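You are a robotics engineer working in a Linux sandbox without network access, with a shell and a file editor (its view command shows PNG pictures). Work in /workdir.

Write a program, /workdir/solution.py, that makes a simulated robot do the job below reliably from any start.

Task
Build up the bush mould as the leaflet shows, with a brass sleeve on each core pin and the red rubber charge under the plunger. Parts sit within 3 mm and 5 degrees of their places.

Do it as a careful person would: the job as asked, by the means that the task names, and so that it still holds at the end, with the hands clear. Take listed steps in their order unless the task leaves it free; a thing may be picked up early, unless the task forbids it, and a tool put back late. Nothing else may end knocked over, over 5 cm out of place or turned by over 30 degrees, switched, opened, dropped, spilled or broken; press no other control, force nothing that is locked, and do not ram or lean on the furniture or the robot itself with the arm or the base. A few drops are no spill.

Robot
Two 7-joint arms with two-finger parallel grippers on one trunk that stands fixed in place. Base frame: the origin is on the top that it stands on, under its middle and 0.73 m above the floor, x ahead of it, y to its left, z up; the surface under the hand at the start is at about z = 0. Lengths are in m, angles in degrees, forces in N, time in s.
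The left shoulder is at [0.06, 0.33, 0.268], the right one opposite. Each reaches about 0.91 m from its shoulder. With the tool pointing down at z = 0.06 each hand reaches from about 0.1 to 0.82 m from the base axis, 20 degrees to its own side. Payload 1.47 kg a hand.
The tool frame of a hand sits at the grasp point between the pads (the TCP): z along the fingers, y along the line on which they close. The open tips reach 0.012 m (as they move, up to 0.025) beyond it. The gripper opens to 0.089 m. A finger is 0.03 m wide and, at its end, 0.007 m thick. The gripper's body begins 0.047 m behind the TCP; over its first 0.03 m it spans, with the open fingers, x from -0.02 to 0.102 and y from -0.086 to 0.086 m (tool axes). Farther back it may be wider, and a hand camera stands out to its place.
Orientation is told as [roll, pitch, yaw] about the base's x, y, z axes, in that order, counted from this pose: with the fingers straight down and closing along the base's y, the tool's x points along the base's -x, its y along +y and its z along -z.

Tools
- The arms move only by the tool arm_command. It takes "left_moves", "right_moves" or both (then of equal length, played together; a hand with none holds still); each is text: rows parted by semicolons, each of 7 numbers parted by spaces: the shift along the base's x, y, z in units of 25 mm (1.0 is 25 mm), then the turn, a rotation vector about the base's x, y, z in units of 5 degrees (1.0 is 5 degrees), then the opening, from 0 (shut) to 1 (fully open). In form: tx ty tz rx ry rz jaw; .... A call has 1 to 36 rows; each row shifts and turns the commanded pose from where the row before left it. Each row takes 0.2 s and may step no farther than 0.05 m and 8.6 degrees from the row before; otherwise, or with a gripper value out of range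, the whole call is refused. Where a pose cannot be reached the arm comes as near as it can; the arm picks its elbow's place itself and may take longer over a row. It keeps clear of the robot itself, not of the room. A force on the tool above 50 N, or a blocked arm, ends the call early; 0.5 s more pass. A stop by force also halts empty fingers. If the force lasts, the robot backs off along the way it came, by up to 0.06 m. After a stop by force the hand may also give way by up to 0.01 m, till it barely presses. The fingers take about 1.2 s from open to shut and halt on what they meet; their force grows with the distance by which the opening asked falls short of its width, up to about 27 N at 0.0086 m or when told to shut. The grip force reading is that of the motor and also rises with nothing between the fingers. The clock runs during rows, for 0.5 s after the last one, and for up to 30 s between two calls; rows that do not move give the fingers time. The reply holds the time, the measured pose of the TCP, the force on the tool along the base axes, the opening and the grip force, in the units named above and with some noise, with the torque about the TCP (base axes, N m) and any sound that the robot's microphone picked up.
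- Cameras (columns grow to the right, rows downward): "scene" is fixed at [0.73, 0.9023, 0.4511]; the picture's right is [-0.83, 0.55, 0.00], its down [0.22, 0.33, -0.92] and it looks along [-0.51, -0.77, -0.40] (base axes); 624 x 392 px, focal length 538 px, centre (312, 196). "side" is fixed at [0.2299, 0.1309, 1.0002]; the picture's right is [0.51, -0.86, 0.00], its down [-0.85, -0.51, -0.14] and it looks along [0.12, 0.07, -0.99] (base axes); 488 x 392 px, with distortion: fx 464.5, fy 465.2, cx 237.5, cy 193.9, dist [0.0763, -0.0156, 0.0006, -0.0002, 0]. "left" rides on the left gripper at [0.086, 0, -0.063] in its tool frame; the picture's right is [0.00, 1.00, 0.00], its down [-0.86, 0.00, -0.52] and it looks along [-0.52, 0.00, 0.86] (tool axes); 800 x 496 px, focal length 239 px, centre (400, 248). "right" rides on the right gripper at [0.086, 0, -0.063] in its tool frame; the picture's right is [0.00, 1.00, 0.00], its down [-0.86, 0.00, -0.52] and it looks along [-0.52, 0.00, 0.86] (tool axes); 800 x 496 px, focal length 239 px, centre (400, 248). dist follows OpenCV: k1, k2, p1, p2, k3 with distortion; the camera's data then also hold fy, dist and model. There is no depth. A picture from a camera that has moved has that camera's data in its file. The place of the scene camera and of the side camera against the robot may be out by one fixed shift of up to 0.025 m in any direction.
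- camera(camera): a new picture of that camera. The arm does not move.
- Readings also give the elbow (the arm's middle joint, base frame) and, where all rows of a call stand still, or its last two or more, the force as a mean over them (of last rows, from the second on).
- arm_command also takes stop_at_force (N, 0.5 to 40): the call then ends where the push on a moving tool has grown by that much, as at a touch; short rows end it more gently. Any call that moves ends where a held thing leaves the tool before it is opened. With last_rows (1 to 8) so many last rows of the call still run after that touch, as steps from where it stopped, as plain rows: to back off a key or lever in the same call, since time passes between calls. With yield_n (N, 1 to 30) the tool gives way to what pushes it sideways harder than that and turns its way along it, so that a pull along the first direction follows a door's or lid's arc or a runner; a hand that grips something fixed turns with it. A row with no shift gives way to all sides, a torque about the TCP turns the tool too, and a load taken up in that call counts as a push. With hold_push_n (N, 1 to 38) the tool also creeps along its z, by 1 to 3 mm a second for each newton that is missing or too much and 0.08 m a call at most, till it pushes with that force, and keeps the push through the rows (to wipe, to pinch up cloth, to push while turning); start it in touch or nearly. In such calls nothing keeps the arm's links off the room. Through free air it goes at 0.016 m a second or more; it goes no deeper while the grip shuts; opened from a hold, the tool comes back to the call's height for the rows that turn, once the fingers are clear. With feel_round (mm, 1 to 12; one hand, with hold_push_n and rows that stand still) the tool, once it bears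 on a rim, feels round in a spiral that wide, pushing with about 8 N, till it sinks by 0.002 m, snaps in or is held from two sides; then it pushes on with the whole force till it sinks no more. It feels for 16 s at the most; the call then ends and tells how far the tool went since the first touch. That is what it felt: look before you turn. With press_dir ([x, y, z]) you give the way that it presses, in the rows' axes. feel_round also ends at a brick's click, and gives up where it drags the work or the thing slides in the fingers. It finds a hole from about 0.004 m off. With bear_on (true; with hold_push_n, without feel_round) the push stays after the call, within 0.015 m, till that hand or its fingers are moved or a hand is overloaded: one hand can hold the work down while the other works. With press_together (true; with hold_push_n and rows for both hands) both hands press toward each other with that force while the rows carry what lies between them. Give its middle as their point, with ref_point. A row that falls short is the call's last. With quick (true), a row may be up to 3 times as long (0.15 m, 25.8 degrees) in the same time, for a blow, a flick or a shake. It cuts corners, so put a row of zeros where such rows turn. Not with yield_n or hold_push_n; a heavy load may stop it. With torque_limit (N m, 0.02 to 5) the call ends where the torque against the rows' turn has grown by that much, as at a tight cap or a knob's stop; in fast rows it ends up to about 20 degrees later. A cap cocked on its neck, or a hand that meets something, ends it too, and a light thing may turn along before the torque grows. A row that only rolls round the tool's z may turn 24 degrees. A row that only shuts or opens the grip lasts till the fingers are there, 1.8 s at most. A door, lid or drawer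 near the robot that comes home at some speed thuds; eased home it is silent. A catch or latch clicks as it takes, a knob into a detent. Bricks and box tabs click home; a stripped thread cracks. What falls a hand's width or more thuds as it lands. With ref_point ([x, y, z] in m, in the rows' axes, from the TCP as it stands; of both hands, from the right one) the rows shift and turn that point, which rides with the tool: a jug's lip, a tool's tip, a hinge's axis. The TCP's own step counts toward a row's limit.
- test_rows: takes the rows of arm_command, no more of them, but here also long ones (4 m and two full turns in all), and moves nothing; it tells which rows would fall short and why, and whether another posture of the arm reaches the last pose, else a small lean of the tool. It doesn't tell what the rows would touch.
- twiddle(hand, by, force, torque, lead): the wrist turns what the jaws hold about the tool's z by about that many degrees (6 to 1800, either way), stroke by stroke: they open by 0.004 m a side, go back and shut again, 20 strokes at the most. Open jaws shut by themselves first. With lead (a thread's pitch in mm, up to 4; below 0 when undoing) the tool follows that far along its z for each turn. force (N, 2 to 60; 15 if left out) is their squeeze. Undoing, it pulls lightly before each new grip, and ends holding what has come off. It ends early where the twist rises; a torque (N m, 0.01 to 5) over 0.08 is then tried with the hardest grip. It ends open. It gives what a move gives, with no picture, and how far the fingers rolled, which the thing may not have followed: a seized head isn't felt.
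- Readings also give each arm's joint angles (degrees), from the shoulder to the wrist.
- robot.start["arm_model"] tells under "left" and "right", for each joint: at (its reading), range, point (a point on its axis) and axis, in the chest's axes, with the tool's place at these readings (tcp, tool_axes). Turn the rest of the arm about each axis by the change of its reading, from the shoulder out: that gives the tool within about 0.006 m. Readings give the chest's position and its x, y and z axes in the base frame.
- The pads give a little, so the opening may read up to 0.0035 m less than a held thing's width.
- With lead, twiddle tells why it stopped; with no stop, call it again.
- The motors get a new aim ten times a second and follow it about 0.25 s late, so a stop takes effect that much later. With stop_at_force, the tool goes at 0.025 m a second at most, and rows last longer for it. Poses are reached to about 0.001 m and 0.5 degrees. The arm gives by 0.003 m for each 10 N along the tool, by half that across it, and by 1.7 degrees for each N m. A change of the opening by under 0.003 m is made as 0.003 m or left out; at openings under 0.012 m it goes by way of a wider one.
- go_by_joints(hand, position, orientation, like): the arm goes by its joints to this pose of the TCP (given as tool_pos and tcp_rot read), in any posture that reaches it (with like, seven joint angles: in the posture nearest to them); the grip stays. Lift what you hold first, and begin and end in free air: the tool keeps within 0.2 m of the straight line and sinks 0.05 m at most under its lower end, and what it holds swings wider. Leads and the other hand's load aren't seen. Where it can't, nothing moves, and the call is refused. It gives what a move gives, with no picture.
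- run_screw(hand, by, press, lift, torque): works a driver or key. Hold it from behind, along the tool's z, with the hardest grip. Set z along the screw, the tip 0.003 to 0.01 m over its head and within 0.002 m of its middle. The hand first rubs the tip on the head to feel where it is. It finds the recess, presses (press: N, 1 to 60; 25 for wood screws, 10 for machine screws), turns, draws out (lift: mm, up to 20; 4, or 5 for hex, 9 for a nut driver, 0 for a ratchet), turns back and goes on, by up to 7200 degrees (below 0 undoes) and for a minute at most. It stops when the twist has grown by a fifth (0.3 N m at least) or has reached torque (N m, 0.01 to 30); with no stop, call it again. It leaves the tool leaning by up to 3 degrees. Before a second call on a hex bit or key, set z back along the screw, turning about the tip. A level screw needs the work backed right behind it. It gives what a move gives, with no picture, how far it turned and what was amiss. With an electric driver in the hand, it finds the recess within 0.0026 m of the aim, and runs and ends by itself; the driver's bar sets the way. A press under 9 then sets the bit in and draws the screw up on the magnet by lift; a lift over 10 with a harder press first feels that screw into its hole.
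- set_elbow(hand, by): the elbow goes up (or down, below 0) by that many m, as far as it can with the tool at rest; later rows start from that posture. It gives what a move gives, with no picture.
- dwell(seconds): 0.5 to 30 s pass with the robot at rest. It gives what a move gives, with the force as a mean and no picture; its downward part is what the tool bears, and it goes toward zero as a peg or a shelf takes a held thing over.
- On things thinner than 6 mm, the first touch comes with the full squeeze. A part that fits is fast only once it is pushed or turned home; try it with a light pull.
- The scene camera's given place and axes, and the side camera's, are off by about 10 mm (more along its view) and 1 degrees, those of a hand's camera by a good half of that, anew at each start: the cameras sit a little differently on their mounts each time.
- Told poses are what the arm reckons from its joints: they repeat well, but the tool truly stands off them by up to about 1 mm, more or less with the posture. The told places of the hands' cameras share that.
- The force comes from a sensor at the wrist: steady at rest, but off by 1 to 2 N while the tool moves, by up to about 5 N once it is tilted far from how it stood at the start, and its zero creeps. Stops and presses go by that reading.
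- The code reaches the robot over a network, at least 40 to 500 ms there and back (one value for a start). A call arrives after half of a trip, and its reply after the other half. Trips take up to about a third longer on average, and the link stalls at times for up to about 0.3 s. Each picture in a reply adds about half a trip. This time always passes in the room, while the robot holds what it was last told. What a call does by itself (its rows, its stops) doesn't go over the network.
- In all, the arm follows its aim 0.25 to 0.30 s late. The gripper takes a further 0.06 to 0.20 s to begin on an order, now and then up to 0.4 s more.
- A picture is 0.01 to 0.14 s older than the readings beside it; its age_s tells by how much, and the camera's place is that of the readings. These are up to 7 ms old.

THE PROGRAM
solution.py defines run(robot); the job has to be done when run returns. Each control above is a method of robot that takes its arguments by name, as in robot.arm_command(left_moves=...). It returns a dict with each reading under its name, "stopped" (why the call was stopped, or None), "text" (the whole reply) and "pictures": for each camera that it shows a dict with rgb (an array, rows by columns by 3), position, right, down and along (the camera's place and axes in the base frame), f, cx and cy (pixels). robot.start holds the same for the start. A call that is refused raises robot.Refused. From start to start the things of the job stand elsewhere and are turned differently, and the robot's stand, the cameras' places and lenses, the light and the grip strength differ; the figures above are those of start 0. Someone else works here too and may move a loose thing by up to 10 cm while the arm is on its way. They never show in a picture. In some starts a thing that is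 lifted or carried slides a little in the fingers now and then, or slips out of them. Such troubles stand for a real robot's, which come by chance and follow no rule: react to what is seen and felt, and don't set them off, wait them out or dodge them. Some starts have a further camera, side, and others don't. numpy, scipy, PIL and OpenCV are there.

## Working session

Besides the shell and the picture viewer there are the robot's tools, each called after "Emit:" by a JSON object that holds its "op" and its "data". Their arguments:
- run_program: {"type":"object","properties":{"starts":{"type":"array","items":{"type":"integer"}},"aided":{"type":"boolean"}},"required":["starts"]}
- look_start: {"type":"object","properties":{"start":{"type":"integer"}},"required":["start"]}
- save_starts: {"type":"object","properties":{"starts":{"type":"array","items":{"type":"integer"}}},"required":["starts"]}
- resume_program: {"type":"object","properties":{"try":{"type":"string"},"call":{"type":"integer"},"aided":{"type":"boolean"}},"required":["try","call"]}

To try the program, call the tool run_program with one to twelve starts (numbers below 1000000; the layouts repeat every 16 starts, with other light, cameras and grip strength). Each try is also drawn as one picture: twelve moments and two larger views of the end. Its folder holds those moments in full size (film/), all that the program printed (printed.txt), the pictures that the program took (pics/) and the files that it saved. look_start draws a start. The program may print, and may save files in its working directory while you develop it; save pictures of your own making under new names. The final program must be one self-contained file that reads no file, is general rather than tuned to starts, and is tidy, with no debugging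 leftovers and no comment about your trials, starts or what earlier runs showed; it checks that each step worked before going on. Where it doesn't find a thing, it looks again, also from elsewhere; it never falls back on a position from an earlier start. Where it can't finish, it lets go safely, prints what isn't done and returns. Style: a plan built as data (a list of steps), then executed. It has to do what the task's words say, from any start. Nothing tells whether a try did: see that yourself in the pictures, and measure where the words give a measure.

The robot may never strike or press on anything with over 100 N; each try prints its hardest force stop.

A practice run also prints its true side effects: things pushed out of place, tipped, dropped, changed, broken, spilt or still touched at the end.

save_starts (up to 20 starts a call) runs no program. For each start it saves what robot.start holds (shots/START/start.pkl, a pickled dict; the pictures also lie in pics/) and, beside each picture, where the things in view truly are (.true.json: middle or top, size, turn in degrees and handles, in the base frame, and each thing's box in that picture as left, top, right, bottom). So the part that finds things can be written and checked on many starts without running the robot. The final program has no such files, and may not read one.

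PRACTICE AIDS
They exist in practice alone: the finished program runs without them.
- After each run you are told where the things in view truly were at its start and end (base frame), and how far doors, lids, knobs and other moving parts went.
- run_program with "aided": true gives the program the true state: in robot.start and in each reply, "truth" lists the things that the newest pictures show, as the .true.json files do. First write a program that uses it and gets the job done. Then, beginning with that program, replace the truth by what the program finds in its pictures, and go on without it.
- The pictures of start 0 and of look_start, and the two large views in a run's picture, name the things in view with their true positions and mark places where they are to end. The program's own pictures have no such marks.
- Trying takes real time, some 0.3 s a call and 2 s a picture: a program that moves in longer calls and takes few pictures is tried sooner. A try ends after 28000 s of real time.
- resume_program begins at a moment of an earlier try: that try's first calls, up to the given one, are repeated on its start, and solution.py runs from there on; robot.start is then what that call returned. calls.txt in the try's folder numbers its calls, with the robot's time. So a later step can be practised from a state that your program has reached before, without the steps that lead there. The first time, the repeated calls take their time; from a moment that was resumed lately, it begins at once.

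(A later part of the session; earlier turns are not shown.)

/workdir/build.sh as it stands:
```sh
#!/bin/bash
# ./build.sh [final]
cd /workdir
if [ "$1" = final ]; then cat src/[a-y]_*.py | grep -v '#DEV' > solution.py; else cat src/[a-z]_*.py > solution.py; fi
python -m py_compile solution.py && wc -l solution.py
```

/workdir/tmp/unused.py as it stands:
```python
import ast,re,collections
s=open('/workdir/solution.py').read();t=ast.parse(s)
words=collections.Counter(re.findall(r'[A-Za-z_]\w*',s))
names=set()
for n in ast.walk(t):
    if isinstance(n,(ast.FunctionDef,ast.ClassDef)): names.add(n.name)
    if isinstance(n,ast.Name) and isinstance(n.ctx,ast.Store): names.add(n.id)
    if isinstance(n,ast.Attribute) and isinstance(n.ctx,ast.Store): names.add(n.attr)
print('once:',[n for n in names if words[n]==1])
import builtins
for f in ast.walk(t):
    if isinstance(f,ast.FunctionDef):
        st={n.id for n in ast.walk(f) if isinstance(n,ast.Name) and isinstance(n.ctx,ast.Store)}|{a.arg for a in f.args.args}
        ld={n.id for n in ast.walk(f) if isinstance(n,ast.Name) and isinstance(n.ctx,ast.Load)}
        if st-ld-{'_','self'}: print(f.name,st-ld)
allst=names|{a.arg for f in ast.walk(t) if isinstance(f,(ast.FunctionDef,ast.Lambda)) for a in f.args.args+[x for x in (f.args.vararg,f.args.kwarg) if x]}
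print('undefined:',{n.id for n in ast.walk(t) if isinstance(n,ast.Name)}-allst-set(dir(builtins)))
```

```bash
cd /workdir; cat src/j_job.py
```

```text
# ---------------------------------------------------------------------------------------------------
# Carrying out the plan
# ---------------------------------------------------------------------------------------------------

ATTEMPTS, SEARCH_COST = 12, 5  # attempts at a step, and how many of them a vain search uses up
SKEWS = (0, 6, -6, 12, -12, 18, -18)
HEAVY = (PLATE, POT)  # these don't tip to meet fingers that lean sideways
SLIDING_PUSH = {CHARGE: 3, PLUNGER: 8, PLATE: 14, POT: 14}  # newtons

# Stood on either end like this, the plunger tips onto its underside
TOPPLING = {PLUNGER: [shifted(settled(PLUNGER, pose(pitch=85 * end)), 0.04 * end) for end in (1, -1)]}

# How a part may sit in the fingers, the likeliest first: its spread, and the shifts that it is looked for at
HOLDS = ((spread(0.4, 1, 0.4, 0.5, 0.5, 0.7), STAY),
         (spread(0.5, 1, 4, 0.7, 2, 0.7), [pose(z=z) for z in (0, 0.004, -0.004, -0.008, -0.012)]),
         (spread(3, 1, 3, 0.7, 4, 0.7), [pose(x) for x in (0, 0.005, -0.005)] + [pose(pitch=10), pose(pitch=-10)]))


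class Job:
    def __init__(self, robot):
        self.bench = Bench()
        self.hands = Hands(robot, self.bench)
        self.tries_with_hold = 0

    def expect(self, thing, views, within):
        """Makes sure that a thing is still about where it was."""
        moved = self.bench.observe(thing, views)
        if moved is None:
            self.bench.lose(thing)
        if moved is None or moved > within:
            raise Setback(f"the {(thing.holder or thing).shape.name} isn't where it was")

    # ---- taking a part ----

    def rooms(self, thing):
        """The room that each arm has around a thing, with the cost of using that arm; the one at work first."""
        arms = sorted(self.hands.arms, key=lambda arm: arm is not self.hands.arm)
        return [(self.hands.room(arm, thing), cost) for arm, cost in zip(arms, (0.0, 1.2))]

    def fetch(self, step):
        """Takes a part for a step; if none can go straight to its place, one is first brought to where it can."""
        bench, shape = self.bench, step.shape
        parts = [thing for thing in bench.scene if thing.shape is shape and thing.holder is not bench.base]
        parts.sort(key=lambda thing: distance(thing.pose, bench.base.pose))
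        grips = upright_grips(shape, step.tips, step.drops_in)
        for thing in parts:
            if step.drops_in and thing.upright and distance(thing.pose, bench.target(step)) < 0.009:
                return self.slide(thing, [bench.target(step)], step.floor)
            grip = thing.upright and plan_grip(self.rooms(thing), thing, grips, bench.target(step), step.floor)
            if grip:
                return self.take(thing, grip)
        for thing in parts:
            if thing.upright:
                kinds = [upright_grips(shape, step.tips, skews=(0,) if shape in HEAVY else SKEWS)]
            elif shape.radius:
                kinds = [lying_grips(shape), scooping_grips(shape)]
            elif tilt(thing.pose) > 160:
                kinds = [upending_grips(shape)]
            else:
                return self.tip_back(thing)
            for grips in kinds:
                grip = plan_grip(self.rooms(thing), thing, grips)
                if grip:
                    self.take(thing, grip)
                    return self.put_down()
            if not shape.radius:
                return self.slide(thing, self.roomier_places(thing, kinds[0]))
        raise Setback("there is no way to grip it")

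    def take(self, thing, grip):
        """Comes down over a part, looking at it twice, grips it and lifts it."""
        hands, arm = self.hands, grip.arm
        log("grip", arm.name, grip.cost, show(grip.pads @ DOWN), round(grip.span, 3), round(grip.opening, 3), grip.skew)  #DEV
        hands.engage(arm)
        arm.jaw, slack = grip.opening / FULL_OPENING, 0.0 if thing.upright else 0.005
        pick = grip.pick_tool(thing)
        arm.tried.append(pick)
        height = max(TRAVEL_HEIGHT, thing.top + 0.03) - lowest_tip(pick, 0.02)
        hands.go(hands.room(arm, thing).way_up(pick, grip.opening, height)[0][-1])
        self.expect(thing, [arm.look()], 0.008 + slack)
        hands.creep(raised(grip.pick_tool(thing), thing.top + 0.012))
        self.expect(thing, [arm.look()], 0.005 + slack)
        pick = grip.pick_tool(thing)
        if hands.room(arm, thing).gap([pick], grip.opening) <= 0:
            raise Setback("there is no room for the hand")
        hands.align(shifted(pick, z=arm.tool[2, 3] - pick[2, 3]))
        hands.creep(pick, 0.003)
        log("at pick", show(inverse(pick) @ arm.tool))  #DEV
        if thing.upright:
            view = arm.look()
            self.expect(thing, [view], 0.003)
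            if thing.holder:
                best_fit([view], [thing], self.bench.scene, thing.pose, spread(1, 1, 0.1, 0.1, 0.1, 0.01), STAY, 3.0)
        arm.set_opening(0)
        thing.holder, arm.held = None, thing
        arm.hold = arm.firm_hold = grip.hold(thing, arm.tool)
        if not arm.grips or arm.opening > grip.span + 0.0025 + slack:
            arm.release()
            self.bench.lose(thing)
            raise Setback("the grip missed")
        hands.rise()
        self.check_hold(arm.look())

    def check_hold(self, view):
        """Measures how the part sits in the fingers, and whether it has slid."""
        arm = self.hands.arm
        if not arm.grips:
            raise Setback("the part isn't in the fingers")
        thing, points = arm.held, Thing(arm.held.shape, pose()).skin()
        pivot = pose(*(view.tool @ pad_frame(thing.shape))[:3, 3], bearing_of(view.tool[:, 1]) - 90)
        fits = []
        for doubt, starts in HOLDS:
            thing.pose = view.tool @ arm.firm_hold
            fits.append((best_fit([view], [thing], (), pivot, doubt, starts, 4.0), thing.pose))
        log("hold", *[(round(s, 2), show(inverse(pivot) @ f @ inverse(view.tool @ arm.firm_hold) @ pivot)) for s, f in fits])  #DEV
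        best = max(range(len(fits)), key=lambda rank: fits[rank][0] - 0.2 * rank)
        (before, seen), (after, _) = (view.project(apply(fits[rank][1], points)) for rank in (0, best))
        arm.hold = inverse(view.tool) @ fits[0][1]
        if np.linalg.norm(after - before, axis=1)[seen].mean() > 3:
            log("SLID", best, np.linalg.norm(after - before, axis=1)[seen].mean())  #DEV
            arm.hold = arm.firm_hold = inverse(view.tool) @ fits[best][1]
        view.load = arm.load
        log_hold(view)  #DEV

    # ---- setting a part to rights ----

    def find_rest(self):
        """A tool pose that stands the held part on a free spot or, failing that, lays it there as it hangs."""
        arm, room = self.hands.arm, self.hands.room(self.hands.arm)
        shape = arm.held.shape
        spots = [spot for spot in self.bench.free_spots(shape) if 0.25 < np.hypot(*(spot - arm.shoulder)[:2]) < 0.65]
        postures = [(posture, -0.003) for posture in [pose()] + TOPPLING.get(shape, [])]
        for posture, lowest in postures + [(settled(shape, arm.load.pose), -np.inf)]:
            tool = posture @ inverse(arm.hold)
            tips = lowest_tip(tool, shape.width)
            for spot in spots[::3] if tips > lowest else ():
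                tools = [pose(*spot[:2], max(0, 0.001 - tips), yaw) @ tool for yaw in range(0, 360, 20)]
                index = best_pose(room, tools, shape.width, arm.opening + 0.009, TRAVEL_HEIGHT, 1.5)[1]
                if index is not None and self.hands.route(shifted(tools[index], z=TRAVEL_HEIGHT)):
                    return tools[index]
        raise Setback("there is nowhere to put it down")

    def put_down(self):
        hands, arm = self.hands, self.hands.arm
        hands.rise()
        hands.go(shifted(self.find_rest(), z=TRAVEL_HEIGHT))
        self.check_hold(arm.look())
        rest, thing = self.find_rest(), arm.held
        hands.go(shifted(rest, z=TRAVEL_HEIGHT))
        hands.creep(shifted(rest, z=0.008))
        touched = arm.straight(shifted(rest, z=-0.006), 0.001, stop_at_force=3)
        if not (touched and arm.grips):
            raise Setback("it didn't come to rest")
        log("put down", show(arm.load.pose))  #DEV
        thing.pose = pose(*arm.load.middle[:2], 0, heading(arm.load.pose))
        if not arm.load.upright:
            self.bench.lose(thing)
        arm.release()
        hands.rise()

    def tip_back(self, thing):
        """Pushes a flat part that lies on its side over onto its underside."""
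        way = unit(-thing.pose[:3, 2] * (1, 1, 0))
        start = pose(*(thing.middle - way * (thing.shape.height / 2 + 0.02))[:2], 0, bearing_of(way))
        tools = [raised(start @ pose(yaw=yaw, pitch=lean) @ DOWN, thing.top - 0.008)
                 for yaw in (90, -90) for lean in (0, 20, -20)]
        for room, _ in self.rooms(thing):
            free = [tool for tool in tools if room.gap([shifted(tool, *by * way) for by in (0, 0.02, 0.04)], 0) > 0.002]
            if free:
                self.hands.engage(room.arm)
                room.arm.jaw = 0.0
                self.hands.go(raised(free[0], TRAVEL_HEIGHT))
                self.bench.lose(thing)
                self.hands.creep(free[0])
                self.hands.creep(shifted(free[0], *0.04 * way), 0.003)
                return
        raise Setback("it lies on its side, with no room to tip it back")

    def roomier_places(self, thing, grips):
        """The places to which a flat part can be slid unhindered and where it can be gripped, the best first."""
        shape, rooms, places = thing.shape, self.rooms(thing), []
        room = rooms[0][0]
        needed = np.clip(room.load_gap(shape, thing.pose) - MM, 0, 0.005)
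        for far, way in itertools.product((0.05, 0.1), circle(0, 0, 0, 1, 12)):
            *stops, place = (shifted(thing.pose, *by * way) for by in np.linspace(0.01, far, 7))
            if self.bench.is_on_bench(place) and all(room.load_gap(shape, stop) > needed for stop in stops + [place]):
                grip = plan_grip(rooms, Thing(shape, place), grips)
                if grip:
                    places.append((grip.cost + 15 * far + 20 * distance(place, self.bench.base.pose), place))
        return [place for _, place in sorted(places, key=lambda entry: entry[0])]

    def slide(self, thing, targets, floor=0.0):
        """Slides a flat part to the first of some targets that a hand can take it to, pressing on its top."""
        hands, rooms = self.hands, self.rooms(thing)
        arm, path = next(filter(None, (plan_slide(rooms, thing, target, floor) for target in targets)), (None, None))
        if path is None:
            raise Setback("there is no room to grip it or to slide it")
        hands.engage(arm)
        arm.jaw = 0.0
        hands.go(raised(path[0], TRAVEL_HEIGHT))
        self.bench.lose(thing)
        hands.creep(shifted(path[0], z=0.012))
        if arm.straight(shifted(path[0], z=-0.009), 0.001, stop_at_force=2):
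            path = [shifted(tool, z=arm.tool[2, 3] - tool[2, 3]) for tool in path[:1] * 2 + path]
            arm.follow(path, hold_push_n=SLIDING_PUSH[thing.shape], press_dir=[0, 0, -1])

    # ---- setting it in ----

    def check_charge(self, views):
        """Makes sure, before it is covered, that the charge still lies in its place; in doubt, from three sides."""
        bench = self.bench

        def has_shifted(views):
            seen = bench.in_socket(charge, charge.pose, bench.base, views)
            log("charge off centre", bench.off_centre(seen.pose).round(4), seen.support)  #DEV
            return seen if seen.support > PLAIN and bench.off_centre(seen.pose) > SHIFTED else None

        for charge in bench.group(bench.base):
            if charge.shape is CHARGE and has_shifted(views):
                sighting = has_shifted(self.hands.look_round(charge.middle, 0.03)[0])
                if sighting:
                    charge.holder, charge.pose = None, sighting.pose
                    raise Setback("the rubber charge has shifted")

    def enters(self):
        """Whether the held part passes the rim under it; a brush stops one light push, a catch stops both."""
        arm = self.hands.arm
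        inside = shifted(arm.tool, z=-0.007)
        return not all(arm.straight(inside, 0.0005, stop_at_force=3) for _ in range(2))

    def bring(self, step):
        """Carries the held part to its place's mouth, looking at the mould on the way; gives the seated tool pose."""
        hands, base = self.hands, self.bench.base
        arm, shape = hands.arm, step.shape
        turn = best_place(hands.room(arm), shape, inverse(arm.hold), self.bench.target(step), step.floor)[1]
        if turn is None:
            raise Setback("it can't be set in as it is held")

        def tool_at(height, shift=(0, 0)):
            return self.bench.target(step) @ pose(*shift, height - step.seat) @ turn @ inverse(arm.hold)

        arm.tried.append(tool_at(max(step.seat, step.floor - step.tips[0])))
        high, views = max(TRAVEL_HEIGHT, step.mouth + 0.025), []
        for side in (0.09, -0.09) if step.hides_mould else (0,):
            stops = (shifted(tool_at(high) @ pose(y=side), z=rise) for rise in (0, 0.05, 0.1))
            stop = next(filter(hands.route, stops), None)
            if stop is not None:
                hands.go(stop)
                views.append(arm.look())
                self.check_hold(views[-1])
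        if not views:
            raise Setback("the mould can't be looked at")
        self.expect(base, views, 0.008)
        self.check_charge(views)
        if step.hides_mould:
            hands.go(tool_at(high))
        for shift in step.probes or [(0, 0)]:
            hands.creep(tool_at(step.mouth + 0.012, shift))
            view = arm.look()
            self.check_hold(view)
            if not step.hides_mould:
                self.expect(base, [view], 0.004)
            hands.creep(tool_at(step.mouth + 0.003, shift), 0.003)
            hands.align(tool_at(step.mouth + 0.003, shift))
            log("at mouth", shift, show(inverse(tool_at(step.mouth + 0.003, shift)) @ arm.tool))  #DEV
            if not step.probes or self.enters():
                return tool_at(step.seat, shift)
            hands.follow([shifted(arm.tool, z=0.005)])
        raise Setback("it doesn't go in")

    def push_home(self, step, seated):
        """Lowers the held part till it is seated, or as far as the fingers can go with it."""
        arm = self.hands.arm
        lowest = seated[2, 3] + max(-0.008, step.floor + 0.002 - lowest_tip(seated, arm.opening))

        def short_by():
            return min(arm.load.pose[2, 3] - step.seat, arm.tool[2, 3] - lowest)

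        for force in (8, 12) if step.follows_pot else (8, 8, None, 12, 16):
            if force:
                arm.straight(shifted(arm.tool, z=lowest - arm.tool[2, 3]), 0.0015, stop_at_force=force)
            else:
                arm.follow([arm.tool], hold_push_n=8, feel_round=3, press_dir=[0, 0, -1])
            log("underside at", force, (arm.tool @ arm.hold)[2, 3].round(4))  #DEV
            if short_by() > TOLERANCE / 2 or not arm.grips:
                self.check_hold(arm.look())
            if short_by() < TOLERANCE / 2:
                return
        if short_by() > TOLERANCE:
            raise Setback("it doesn't go in")

    def set_in(self, step):
        """Sets the held part in its place, lets it go and checks it there."""
        hands, bench = self.hands, self.bench
        arm, thing = hands.arm, hands.arm.held
        self.push_home(step, self.bring(step))
        if not step.hides_mould:
            self.expect(bench.base, [arm.look()], 0.003)
        log("before release", show(inverse(bench.target(step)) @ arm.load.pose))  #DEV
        arm.release()
        thing.pose = bench.target(step)
        bench.lose(thing)
        hands.creep(raised(arm.tool, max(thing.top, step.floor) + 0.025))
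        views = [arm.look()]
        if step.hides_mould or step.follows_pot:
            views += hands.views_of(thing.middle, FROM_THREE_SIDES)
        self.check_place(step, thing, views)

    def check_place(self, step, thing, views):
        """Counts a part as set in if it plainly sits true; if not, it stays missing and is looked at from all round."""
        bench = self.bench
        bench.accept(thing, Sighting(bench.target(step), 0.0))
        bench.observe(bench.base, views)
        sighting = bench.in_socket(thing, bench.target(step), bench.base, views)
        if sighting.holder and sighting.convinces:
            bench.accept(thing, sighting)
        else:
            bench.lose(thing)

    # ---- the whole job ----

    def take_stock(self):
        """Gets the hand clear after a setback, and looks for whatever is missing."""
        hands, arm = self.hands, self.hands.arm
        if arm.held and not arm.grips:
            arm.held.pose = pose(*arm.load.middle[:2], 0, heading(arm.tool))
            self.bench.lose(arm.held)
            arm.release()
        hands.get_clear()
        while self.bench.missing:
            hands.seek(self.bench.missing[0])

    def attempt(self, step):
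        """One try at a step. A held part that isn't this step's, or that twice wouldn't go in, is first put down."""
        hands = self.hands
        self.take_stock()
        if self.bench.is_done(step):
            return
        if hands.arm.held and (hands.arm.held.shape is not step.shape or self.tries_with_hold >= 2):
            self.put_down()
        if not hands.arm.held:
            self.tries_with_hold = 0
            self.fetch(step)
        if hands.arm.held:
            self.tries_with_hold += 1
            self.set_in(step)

    def carry_out(self, plan):
        """Works on the first step that isn't done, till all are or one has used up its attempts."""
        attempts = dict.fromkeys(plan, 0)
        while (steps := self.bench.undone(plan)) and attempts[steps[0]] < ATTEMPTS:
            step = steps[0]
            if not attempts[step]:
                for arm in self.hands.arms:
                    arm.tried.clear()
            attempts[step] += 1
            try:
                self.attempt(step)
                if self.bench.is_done(step): log("==== done:", step.title)  #DEV
            except Setback as setback:
                print(f"{step.title}: {setback}")
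                attempts[step] += SEARCH_COST if isinstance(setback, Lost) else 0
                log("SETBACK", setback)  #DEV

    def withdraw(self):
        """Lets go of whatever is still held, and takes the hands clear."""
        hands = self.hands
        for action in (self.put_down, hands.park) if hands.arm.held and hands.arm.grips else (hands.park,):
            try:
                action()
            except Setback as setback:
                print(f"withdrawing: {setback}")


def run(robot):
    job = Job(robot)
    start_log(job)  #DEV
    try:
        job.hands.unfold()
        job.hands.survey()
        job.carry_out(PLAN)
    except Setback as setback:
        print(setback)
    job.withdraw()
    left = ", ".join(step.title for step in job.bench.undone(PLAN))
    print(f"Not done: {left}" if left else "The mould is built.")
```

```bash
cd /workdir; cat src/c_steps.py src/h_bench.py src/i_hands.py
```

```text
# ---------------------------------------------------------------------------------------------------
# The plan: the leaflet's steps in their order
# ---------------------------------------------------------------------------------------------------

@dataclass(frozen=True)
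class Step:
    title: str
    shape: Shape
    x: float      # its place along the base
    seat: float   # the height of its underside once it is home
    mouth: float  # the height of its underside when it first meets the mould
    floor: float  # the height of the face that the fingers have to stay above
    tips: tuple   # how far down the part the fingers may reach, the best first
    follows_pot: float = 0.0  # the share of the pot's play that its place goes along with
    probes: tuple = ()        # the shifts at which a part that has no lead-in is tried, till it goes in

    @property
    def drops_in(self):
        """Whether the part falls the last bit, because the fingers can't go down with it."""
        return self.seat + self.tips[0] < self.floor

    @property
    def hides_mould(self):
        """Whether the part is so large that the camera can't see the mould past it."""
        return self.shape.length > 0.1


AROUND = tuple(sorted(((0.0013 * x, 0.0012 * y) for x in range(-2, 3) for y in range(-1, 2)),
                      key=lambda shift: np.hypot(shift[0], 1.5 * shift[1])))
PLAN = ([Step(f"core pin {n}", CORE_PIN, x, 0.010, 0.028, 0.028, (0.027,)) for n, x in enumerate(CORE_PLACES, 1)]
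        + [Step(f"sleeve {n}", SLEEVE, x, 0.028, 0.053, 0.028, (0.009, 0.013)) for n, x in enumerate(CORE_PLACES, 1)]
        + [Step(f"guide pin {n}", GUIDE_PIN, x, 0.010, 0.028, 0.028, (0.044,)) for n, x in enumerate(GUIDE_PLACES, 1)]
        + [Step("cavity plate", PLATE, 0, 0.028, 0.074, 0.028, (0.009, 0.014)),
           Step("transfer pot", POT, 0, 0.054, 0.074, 0.054, (0.008, 0.013)),
           Step("rubber charge", CHARGE, 0, 0.060, 0.078, 0.078, (0.005,), follows_pot=0.5),
           Step("plunger", PLUNGER, 0, 0.071, 0.078, 0.078, (0.014,), follows_pot=0.8, probes=AROUND)])
TOLERANCE, TURN_TOLERANCE = 0.003, 5.0
CENTRED, SHIFTED = 0.0021, 0.0025  # how far off the middle the loose charge may be left, and may later be found


# ---------------------------------------------------------------------------------------------------
# Keeping track of the things
# ---------------------------------------------------------------------------------------------------

SURE, PLAIN, LIKELY = 0.66, 0.55, 0.42  # support: in any picture, in pictures from all round, if nothing fits better
FAINT, FAIR = 0.2, 0.6                  # template scores
FOUND = 0.3                             # support times template score that a thing needs at a new place
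STAY = [pose()]
NUDGES = STAY + [pose(x, y) for x, y in ((0.005, 0), (-0.005, 0), (0, 0.005), (0, -0.005))]
LENGTHWISE = STAY + [pose(0.002), pose(-0.002)]
PAST_GLINTS = [pose(*nudge[:2, 3] / 2, 0, yaw) for nudge in NUDGES for yaw in (0, 7, -7)]  # for a shiny, lying rod

# How a part may lie amiss in the pot: the charge aside of the middle, the plunger with one end on the rim
AMISS = {CHARGE: NUDGES[1:], PLUNGER: [pose(z=0.0035, pitch=pitch) for pitch in (-4.5, 4.5)]}
ROD_IN_PLACE, PLATE_IN_PLACE = spread(0.5, 0.5, 4, 0.5, 0.5, 0.01), spread(3, 3, 1.5, 1.5, 1.5, 3)


def period_of(thing):
    """By how much a thing has to turn on the bench to look the same again; 0 if it always does."""
    if thing.shape.radius:
        return 0 if thing.upright else 180
    return 360 if thing.shape in (BLOCK, LEAFLET) or not thing.upright else 180


@dataclass
class Sighting:
    pose: np.ndarray
    support: float
    score: float = FAIR
    holder: Thing = None

    @property
    def merit(self):
        return self.support * self.score

    @property
    def convinces(self):
        """Whether it leaves no doubt, when it comes from pictures from all round."""
        return self.support > PLAIN or self.support > LIKELY and self.merit > FOUND


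class Bench:
    """What is known of the things, and how pictures bring that up to date."""

    def __init__(self):
        self.base, self.block, self.leaflet, self.pot = (Thing(shape, pose()) for shape in (BASE, BLOCK, LEAFLET, POT))
        self.things = [self.base, self.block, self.leaflet, self.pot]
        self.things += [Thing(shape, pose()) for shape in (PLATE, CHARGE, PLUNGER, SLEEVE, SLEEVE, SLEEVE)]
        self.things += [Thing(shape, pose(*at, STORE_FLOOR), self.block) for shape in STORES for at in STORES[shape]]
        self.missing = [thing for thing in self.things if not thing.holder]
        self.spots = np.zeros((0, 3))  # where parts may be put down, and how much room there is

    @property
    def scene(self):
        return [thing for thing in self.things if (thing.holder or thing) not in self.missing]

    def group(self, thing):
        """A thing's holder, or itself, with all that is set into it."""
        root = thing.holder or thing
        return [root] + [other for other in self.things if other.holder is root]

    def lose(self, thing):
        root = thing.holder or thing
        if root not in self.missing:
            self.missing.append(root)

    def accept(self, thing, sighting):
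        move_group(self.group(thing), sighting.pose)
        thing.holder = sighting.holder
        if thing in self.missing:
            self.missing.remove(thing)

    def target(self, step):
        """Where a step's part is to end."""
        play = inverse(self.base.pose) @ self.pot.pose if step.follows_pot and self.pot.holder else pose()
        aside = pose(*step.follows_pot * play[:2, 3], 0, wrap(heading(play), 180))
        return self.base.pose @ pose(step.x, 0, step.seat) @ aside

    def off_centre(self, place):
        """How far a place lies aside of the middle of the base or of the pot, whichever is farther."""
        return max(np.hypot(*(place - thing.pose)[:2, 3]) for thing in (self.base, self.pot))

    def filled(self, shape, place):
        return any(distance(thing.pose, place) < 0.008
                   for thing in self.things if thing.holder and thing.shape is shape)

    def is_done(self, step):
        return self.filled(step.shape, self.target(step))

    def undone(self, plan):
        return [step for step in plan if not self.is_done(step)]

    def free_spots(self, shape):
        """Where there is room to put a part down, the nearest to the mould first."""
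        room = np.hypot(shape.length, shape.height) / 2 + 0.02
        spots = self.spots[self.spots[:, 2] > room] * (1, 1, 0)
        for thing in self.scene:
            if thing.shape is not LEAFLET and thing.bottom < 0.005:
                spots = spots[~thing.contains(spots, room + 0.02)]
        return spots[np.argsort(np.linalg.norm(spots - self.base.middle, axis=1))]

    def is_on_bench(self, place):
        """Whether a place lies well within what was seen of the bench."""
        seen = np.vstack([self.spots[self.spots[:, 2] > 0.04], self.base.middle])[:, :2].astype(np.float32)
        return cv2.pointPolygonTest(cv2.convexHull(seen), place[:2, 3].tolist(), False) > 0

    def is_behind_leaflet(self, place):
        """Whether a place lies where the leaflet hides what else may stand about."""
        x, y, _ = apply(inverse(self.leaflet.pose), place[:3, 3])
        return x * far_end(self.leaflet.pose) > -0.215 and y > on_leaflet(x, 0)[1]

    def in_socket(self, thing, place, holder, views):
        """How a part shows in a place of the block or the mould; it counts as set in only if it sits true."""
        before, rod, fits = thing.pose, bool(thing.shape.radius), []
        for starts in [STAY, AMISS[thing.shape]] if thing.shape in AMISS and len(views) > 1 else [STAY]:
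            thing.pose = place
            share = best_fit(views, [thing], self.scene, place, ROD_IN_PLACE if rod else PLATE_IN_PLACE, starts, 5.0)
            fits.append((share, inverse(place) @ thing.pose))
        log("in socket", thing.shape.name, *["%s %.2f" % (show(off), share) for share, off in fits])  #DEV
        thing.pose, (share, off) = before, fits[-1] if fits[-1][0] > fits[0][0] + 0.05 else fits[0]
        if (distance(off, pose()) > TOLERANCE or angle_between(off, pose()) > TURN_TOLERANCE - 1
                or tilt(off) > TURN_TOLERANCE / 2 or thing.shape is CHARGE and self.off_centre(place @ off) > CENTRED):
            return Sighting(place @ off, share)
        return Sighting(place if rod else place @ pose(*off[:2, 3], 0, heading(off)), share, FAIR, holder)

    def in_sockets(self, thing, views):
        places = [(self.block.pose @ pose(*at, STORE_FLOOR), self.block) for at in STORES.get(thing.shape, ())]
        places += [(self.target(step), self.base) for step in PLAN if step.shape is thing.shape]
        return [self.in_socket(thing, *place, views) for place in places if not self.filled(thing.shape, place[0])]

    def sightings(self, views, chart, thing, count, starts=STAY, fallen=False):
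        """Where a thing's group shows, the best first; a fallen part may lie any way up, on or in another thing."""
        things = self.group(thing)
        root, before, shape = things[0], things[0].pose, things[0].shape
        others = [other for other in self.scene if other not in things]
        solids = [other for other in others if other.shape is not LEAFLET]
        found, postures, levels = [], [pose()], {max(round(root.bottom, 3), 0.0)}
        if not root.upright:
            postures = [min(fallen_postures(shape), key=lambda posture: abs(tilt(posture) - tilt(before)))]
        if fallen and shape not in (BASE, BLOCK):
            found, postures = self.in_sockets(root, views), [pose()] + fallen_postures(shape)
            levels = {0.0} | {round(other.top, 3) for other in solids if other.shape.boxes}
        for posture, z in itertools.product(postures, levels):
            move_group(things, posture)
            pattern = joint_template(things) if root.upright else fallen_template(root)
            for frame, score in chart.best_poses(pattern, period_of(root), 2 if z else count, z, solids):
                if score > FAINT and not (fallen and self.is_behind_leaflet(frame)):
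                    move_group(things, frame @ posture)
                    share = fit_resting(views, things, others + things, starts, 3.0 if len(views) > 3 else 4.0, solids)
                    unsure_rod = shape.radius and not root.upright and share < 0.75
                    if unsure_rod and share > LIKELY:
                        share = fit_resting(views, things, others + things, PAST_GLINTS, 2.0, solids)
                    found.append(Sighting(root.pose, share, score))
                    if fallen and unsure_rod and any(solid.contains(root.middle, shape.height / 2) for solid in solids):
                        share = fit_leaning(views, root, others + things, solids)
                        found.append(Sighting(root.pose, share - 0.05, score))
        move_group(things, before)
        return sorted((sighting for sighting in found if sighting.support > 0), key=lambda sighting: -sighting.merit)

    def measure_play(self, views):
        """Fits the base and the pot on it each by itself, since the pot can shift a little on the guide pins."""
        base, pot = self.base, self.pot
        lower = [thing for thing in self.group(base) if thing.pose[2, 3] < pot.pose[2, 3] - MM]
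        for things in (lower, [pot]):
            before = things[0].pose
            share = fit_resting(views, things[:1], self.scene, LENGTHWISE, 2.0)
            after, things[0].pose = things[0].pose, before
            move_group(things, after if share > PLAIN else before)

    def observe(self, thing, views):
        """Finds a thing's group at its last place or near it; tells how far it has moved, or None."""
        things = self.group(thing)
        root, before, middle = things[0], things[0].pose, things[0].middle
        for starts in (STAY, NUDGES):
            move_group(things, before)
            share = fit_resting(views, things, self.scene, starts)
            if share >= SURE:
                break
        else:
            log("   doubt", root.shape.name, share, show(root.pose))  #DEV
            chart = Chart(views, (middle[:2] - 0.13, middle[:2] + 0.13), 0.0015 if root.shape.radius else 0.002)
            found = self.sightings(views, chart, root, 4, NUDGES)
            log_sightings("   search", root, found)  #DEV
            if found and found[0].merit > FOUND and found[0].support > share + 0.08:
                move_group(things, found[0].pose)
            elif share < LIKELY:
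                move_group(things, before)
                return None
        if root is self.base and self.pot in things and len(views) > 2:
            self.measure_play(views)
        if root.upright:
            turn = heading(root.pose) - heading(before)
            move_group(things, root.pose @ pose(yaw=(wrap(turn, period_of(root)) if period_of(root) else 0.0) - turn))
        swing = np.radians(angle_between(root.pose, before)) * root.shape.length / 2
        return np.linalg.norm(root.middle - middle) + swing


# ---------------------------------------------------------------------------------------------------
# Moving about and looking
# ---------------------------------------------------------------------------------------------------

# Tool poses about the shoulder: bearing, radius, height, spin, pitch
TOUR = [(-45, 0.27, 0.33, 0, 0), (10, 0.27, 0.33, 0, 0), (25, 0.45, 0.33, 0, -15), (-10, 0.52, 0.33, 0, -15),
        (-42, 0.55, 0.33, 0, -15), (-40, 0.48, 0.33, -90, 0), (-5, 0.45, 0.33, -90, 0), (5, 0.45, 0.33, 90, 0),
        (-30, 0.48, 0.33, 90, 0)]
SWEEP = ([(bearing, 0.3, 0.33, 0, 0) for bearing in (-60, -20, 20, 60)]
         + [(bearing, 0.3, 0.33, 90, 0) for bearing in (45, 0, -45)])

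# Tool poses about a place that is looked at: spin, height, sideways shift
ALL_ROUND = ((0, 0.16, 0), (-100, 0.13, 0), (-50, 0.075, 0), (40, 0.13, 0), (110, 0.075, 0))
FROM_THREE_SIDES = ((0, 0.16, 0.06), (-90, 0.14, -0.06), (90, 0.14, -0.06))


class Hands:
    """Both arms, one of them at work, and their ways about the bench."""

    def __init__(self, robot, bench):
        self.arms = self.left, self.right = Arm(robot, "left"), Arm(robot, "right")
        self.arm, self.bench = self.left, bench

    def room(self, arm, without=None):
        return Room(arm, self.arms, [thing for thing in self.bench.scene if thing not in (without, arm.held)])

    def route(self, goal):
        arm = self.arm
        return self.room(arm).route(goal, max(arm.opening, arm.jaw * FULL_OPENING))

    def heed(self, stopped):
        if stopped:
            slipped = self.arm.held and not self.arm.grips
            raise Setback("the part has slipped out of the fingers" if slipped else "something is in the way")

    def follow(self, path):
        self.heed(self.arm.follow(path))

    def go(self, goal, roughly=False):
        """Takes the hand at work along a free route to a pose."""
        arm = self.arm
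        self.rise()
        arm.lift_elbow()
        if arm.fell_short or arm.twisted:
            arm.unwind()
        if not arm.held and arm.opening > arm.jaw * FULL_OPENING + 0.005:
            self.follow([arm.tool])
        path = self.route(goal)
        if path is None:
            raise Setback("there is no free route")
        start = arm.tool
        self.follow(path)
        arm.trail = (arm.trail + [start] + path)[-80:]
        arm.fell_short = distance(arm.tool, goal) > 0.004 or angle_between(arm.tool, goal) > 2.5
        if arm.fell_short and not roughly:
            raise Setback("the hand didn't get where it was sent")

    def creep(self, goal, step=0.005):
        """A straight move that ends at the first touch."""
        self.heed(self.arm.straight(goal, step, stop_at_force=5))

    def align(self, goal):
        """Brings the tool closely to a pose; it comes in the same way each time, so that the joints' play repeats."""
        arm = self.arm
        away = shifted(goal, *1.2 * MM * unit(np.cross((0, 0, 1), goal[:3, 3] - arm.shoulder))[:2], 3 * MM)
        for _ in range(3):
            if np.linalg.norm((arm.tool - goal)[:2, 3]) < 0.45 * MM and angle_between(arm.tool, goal) < 0.6:
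                return
            self.follow([away, away, goal])

    def rise(self):
        """Lifts the hand till it and its load are clear of everything on the bench."""
        arm = self.arm
        height = TRAVEL_HEIGHT - min(lowest_tip(arm.tool, 0.02), arm.load.bottom if arm.held else np.inf)
        if height > 0.003:
            way = self.room(arm).way_up(arm.tool, arm.opening, max(height, 0.012))[0]
            self.follow([shifted(arm.tool, z=0.002), shifted(arm.tool, z=0.006)] + way)

    def get_clear(self):
        """Lifts the hand and, if it is hemmed in, takes it back along the way it came till it has a route to rest."""
        arm = self.arm
        self.rise()
        while arm.trail and not self.route(arm.parked):
            log("BACK OUT")  #DEV
            arm.trail, back = arm.trail[:-4], arm.trail[:-5:-1]
            self.follow([shifted(tool, z=max(arm.tool[2, 3] - tool[2, 3], 0)) for tool in back])

    def park(self):
        self.get_clear()
        self.go(self.arm.parked)

    def engage(self, arm):
        """Makes an arm the one at work, with its camera calibrated and the other one out of the way."""
        if arm is not self.arm:
            self.park()
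            self.arm = arm
        if not arm.calibrated and self.bench.base not in self.bench.missing:
            self.calibrate()

    def unfold(self):
        """Brings both arms from wherever they stand into their elbow-up postures."""
        for arm in (self.right, self.left):
            arm.jaw = 0.15
            arm.straight(shifted(arm.tool, z=max(0.38 - arm.tool[2, 3], 0)))
        self.right.by_joints(self.right.parked)
        self.left.by_joints(self.left.from_polar(*TOUR[0]))

    def tour(self, stops):
        """Pictures of the bench from some poses about the shoulder."""
        views = []
        for bearing, *rest in stops:
            tool = self.arm.from_polar(self.arm.side * bearing, *rest)
            if self.route(tool):
                self.go(tool, roughly=True)
                views.append(self.arm.look())
        return views

    def views_of(self, place, stops):
        """Pictures of a place from above, from as near to some stops as the arm can come."""
        arm, room, views = self.arm, self.room(self.arm), []
        bearing = arm.to_polar(pose(*place) @ DOWN)[0]
        for spin, height, side in stops:
            for rise, lean in itertools.product((0, 0.06, 0.14), (0, -15, 15, -30, 30)):
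                tool = pose(*place, bearing, lean) @ pose(0, 0, height + rise, spin) @ FACING_IN @ pose(-0.02, side)
                if (lowest_tip(tool, 0.02) > TRAVEL_HEIGHT + 0.04 * bool(arm.held)
                        and room.gap([tool], arm.jaw * FULL_OPENING) > 0.015 and self.route(tool)):
                    self.go(tool, roughly=True)
                    views.append(arm.look())
                    break
        return views

    def survey(self):
        """Finds all things, and roughly how the left camera sits; what isn't plain to see stays missing."""
        bench, views = self.bench, self.tour(TOUR)
        if len(views) < 3:
            raise Setback("the bench can't be looked over")
        rough = Chart(views, WORK_AREA, 0.005)
        landmarks = [Thing(shape, frame) for shape in (BASE, POT)
                     for frame, _ in rough.best_poses(template(shape), 180, 1)]
        fit(views, [resting([landmark]) for landmark in landmarks], (), 10, self.left)
        chart = Chart(views, WORK_AREA, 0.0025)
        for thing in list(bench.missing):
            if thing is bench.leaflet:
                found = bench.sightings(views, Chart(views, LEAFLET_AREA, 0.004), thing, 3, NUDGES)
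            else:
                found = bench.sightings(views, chart, thing, 5 if thing.shape.radius else 3)
            log_sightings("found", thing, found)  #DEV
            if found:
                bench.accept(thing, found[0])
                if found[0].merit < FOUND and thing is not bench.leaflet:
                    bench.lose(thing)
        bench.spots = chart.bare_spots([thing for thing in bench.scene if thing is not bench.leaflet])

    def calibrate(self):
        """Finds how the camera of the arm at work sits, from pictures of the mould from all round."""
        arm, bench = self.arm, self.bench
        things, arm.jaw = bench.group(bench.base), 0.6
        views = self.views_of((*bench.base.pose[:2, 3], max(thing.top for thing in things)), ALL_ROUND)
        if len(views) < 3:
            raise Setback("the mould can't be looked at from all round")
        known, mount, results = bench.base.pose, arm.mount, []
        for shift in [np.zeros(3), *0.012 * np.eye(3), *-0.012 * np.eye(3)]:
            arm.mount = mount @ pose(*shift)
            move_group(things, known)
            for reach in (10, 3):
                fit(views, [resting(things)], bench.scene, reach, arm)
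            share = np.median([support([view], things, bench.scene) for view in views])
            results.append((share, arm.mount, bench.base.pose))
            log("calibrate", arm.name, show(arm.mount @ pose(yaw=-90)), show(bench.base.pose), [round(support([view], things, bench.scene), 2) for view in views])  #DEV
            if share > SURE:
                break
        share, arm.mount, seen = max(results, key=lambda result: result[0])
        if share < LIKELY:
            arm.mount = mount
            move_group(things, known)
            bench.lose(bench.base)
            raise Setback("the mould isn't where it was")
        move_group(things, pose(*seen[:2, 3], 0, heading(seen)))
        arm.calibrated = True

    def look_round(self, place, within):
        """Pictures of a place from three sides, and their chart so far around it."""
        bench, views = self.bench, self.views_of((*place[:2], 0.02), FROM_THREE_SIDES)
        for holder in (bench.base, bench.block):
            if views and holder not in bench.missing and np.linalg.norm(holder.middle - place) < 0.15:
                bench.observe(holder, views)
        return views, Chart(views, (place[:2] - within, place[:2] + within), 0.0015)

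    def searches(self, thing):
        """Pictures and charts in which a missing thing may show: of its last place, then of ever more of the bench."""
        self.engage(self.arm)
        yield self.look_round(thing.middle, 0.2)
        for arm, stops in ((self.left, TOUR), (self.left, SWEEP), (self.right, SWEEP)):
            if not self.arm.held:
                self.engage(arm)
            views = self.tour(stops)
            yield views, Chart(views, REACHED_AREA, 0.0025)

    def seek(self, thing):
        """Looks for a missing thing, and again from close by wherever it seems to show; a fair sight comes last."""
        bench, fair = self.bench, []
        for views, chart in self.searches(thing):
            found = bench.sightings(views, chart, thing, 5, NUDGES, fallen=True) if views else []
            log_sightings("seek", thing, found)  #DEV
            for sighting in [sighting for sighting in found if sighting.support > 0.35][:3]:
                views, chart = self.look_round(Thing(thing.shape, sighting.pose).middle, 0.03)
                close = bench.sightings(views, chart, thing, 2, NUDGES, fallen=True) if len(views) > 1 else []
                log_sightings("close", thing, close)  #DEV
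                if any(sighting.convinces for sighting in close):
                    return bench.accept(thing, max(close, key=lambda sighting: sighting.support))
                fair += [sighting for sighting in close if sighting.support > (LIKELY + PLAIN) / 2]
        if not fair:
            raise Lost(f"the {thing.shape.name} can't be found")
        bench.accept(thing, max(fair, key=lambda sighting: sighting.support))
```

```bash
cd /workdir; ./build.sh final; awk 'length>120' solution.py; grep -nE 'DEV|log\(|log_|HOOK|pickle|open\(|truth' solution.py; python tmp/unused.py; cp solution.py tmp/final_v6.py; rm -rf src_v12; cp -r src src_v12; md5sum solution.py; ls runs | tail -12; df -h /workdir | tail -1
```

```text
2050 solution.py
928:                tones = np.log((view.sample(pixels) + 15) / (bench + 15))
once: []
undefined: {'itertools', 'setback', 'cv2', 'replace', 'dataclass', 'field', 'refusal', 'np', 'Rotation'}
0dec216d5557c42f0dc54becdb46b4e6  solution.py
049_start3015
050_start3010
051_start3010
052_start3010
053_start4000
053_start4001
053_start4002
053_start4003
053_start4004
053_start4005
053_start4006
053_start4007
/dev/vda        252G   13G   70G  15% /
```

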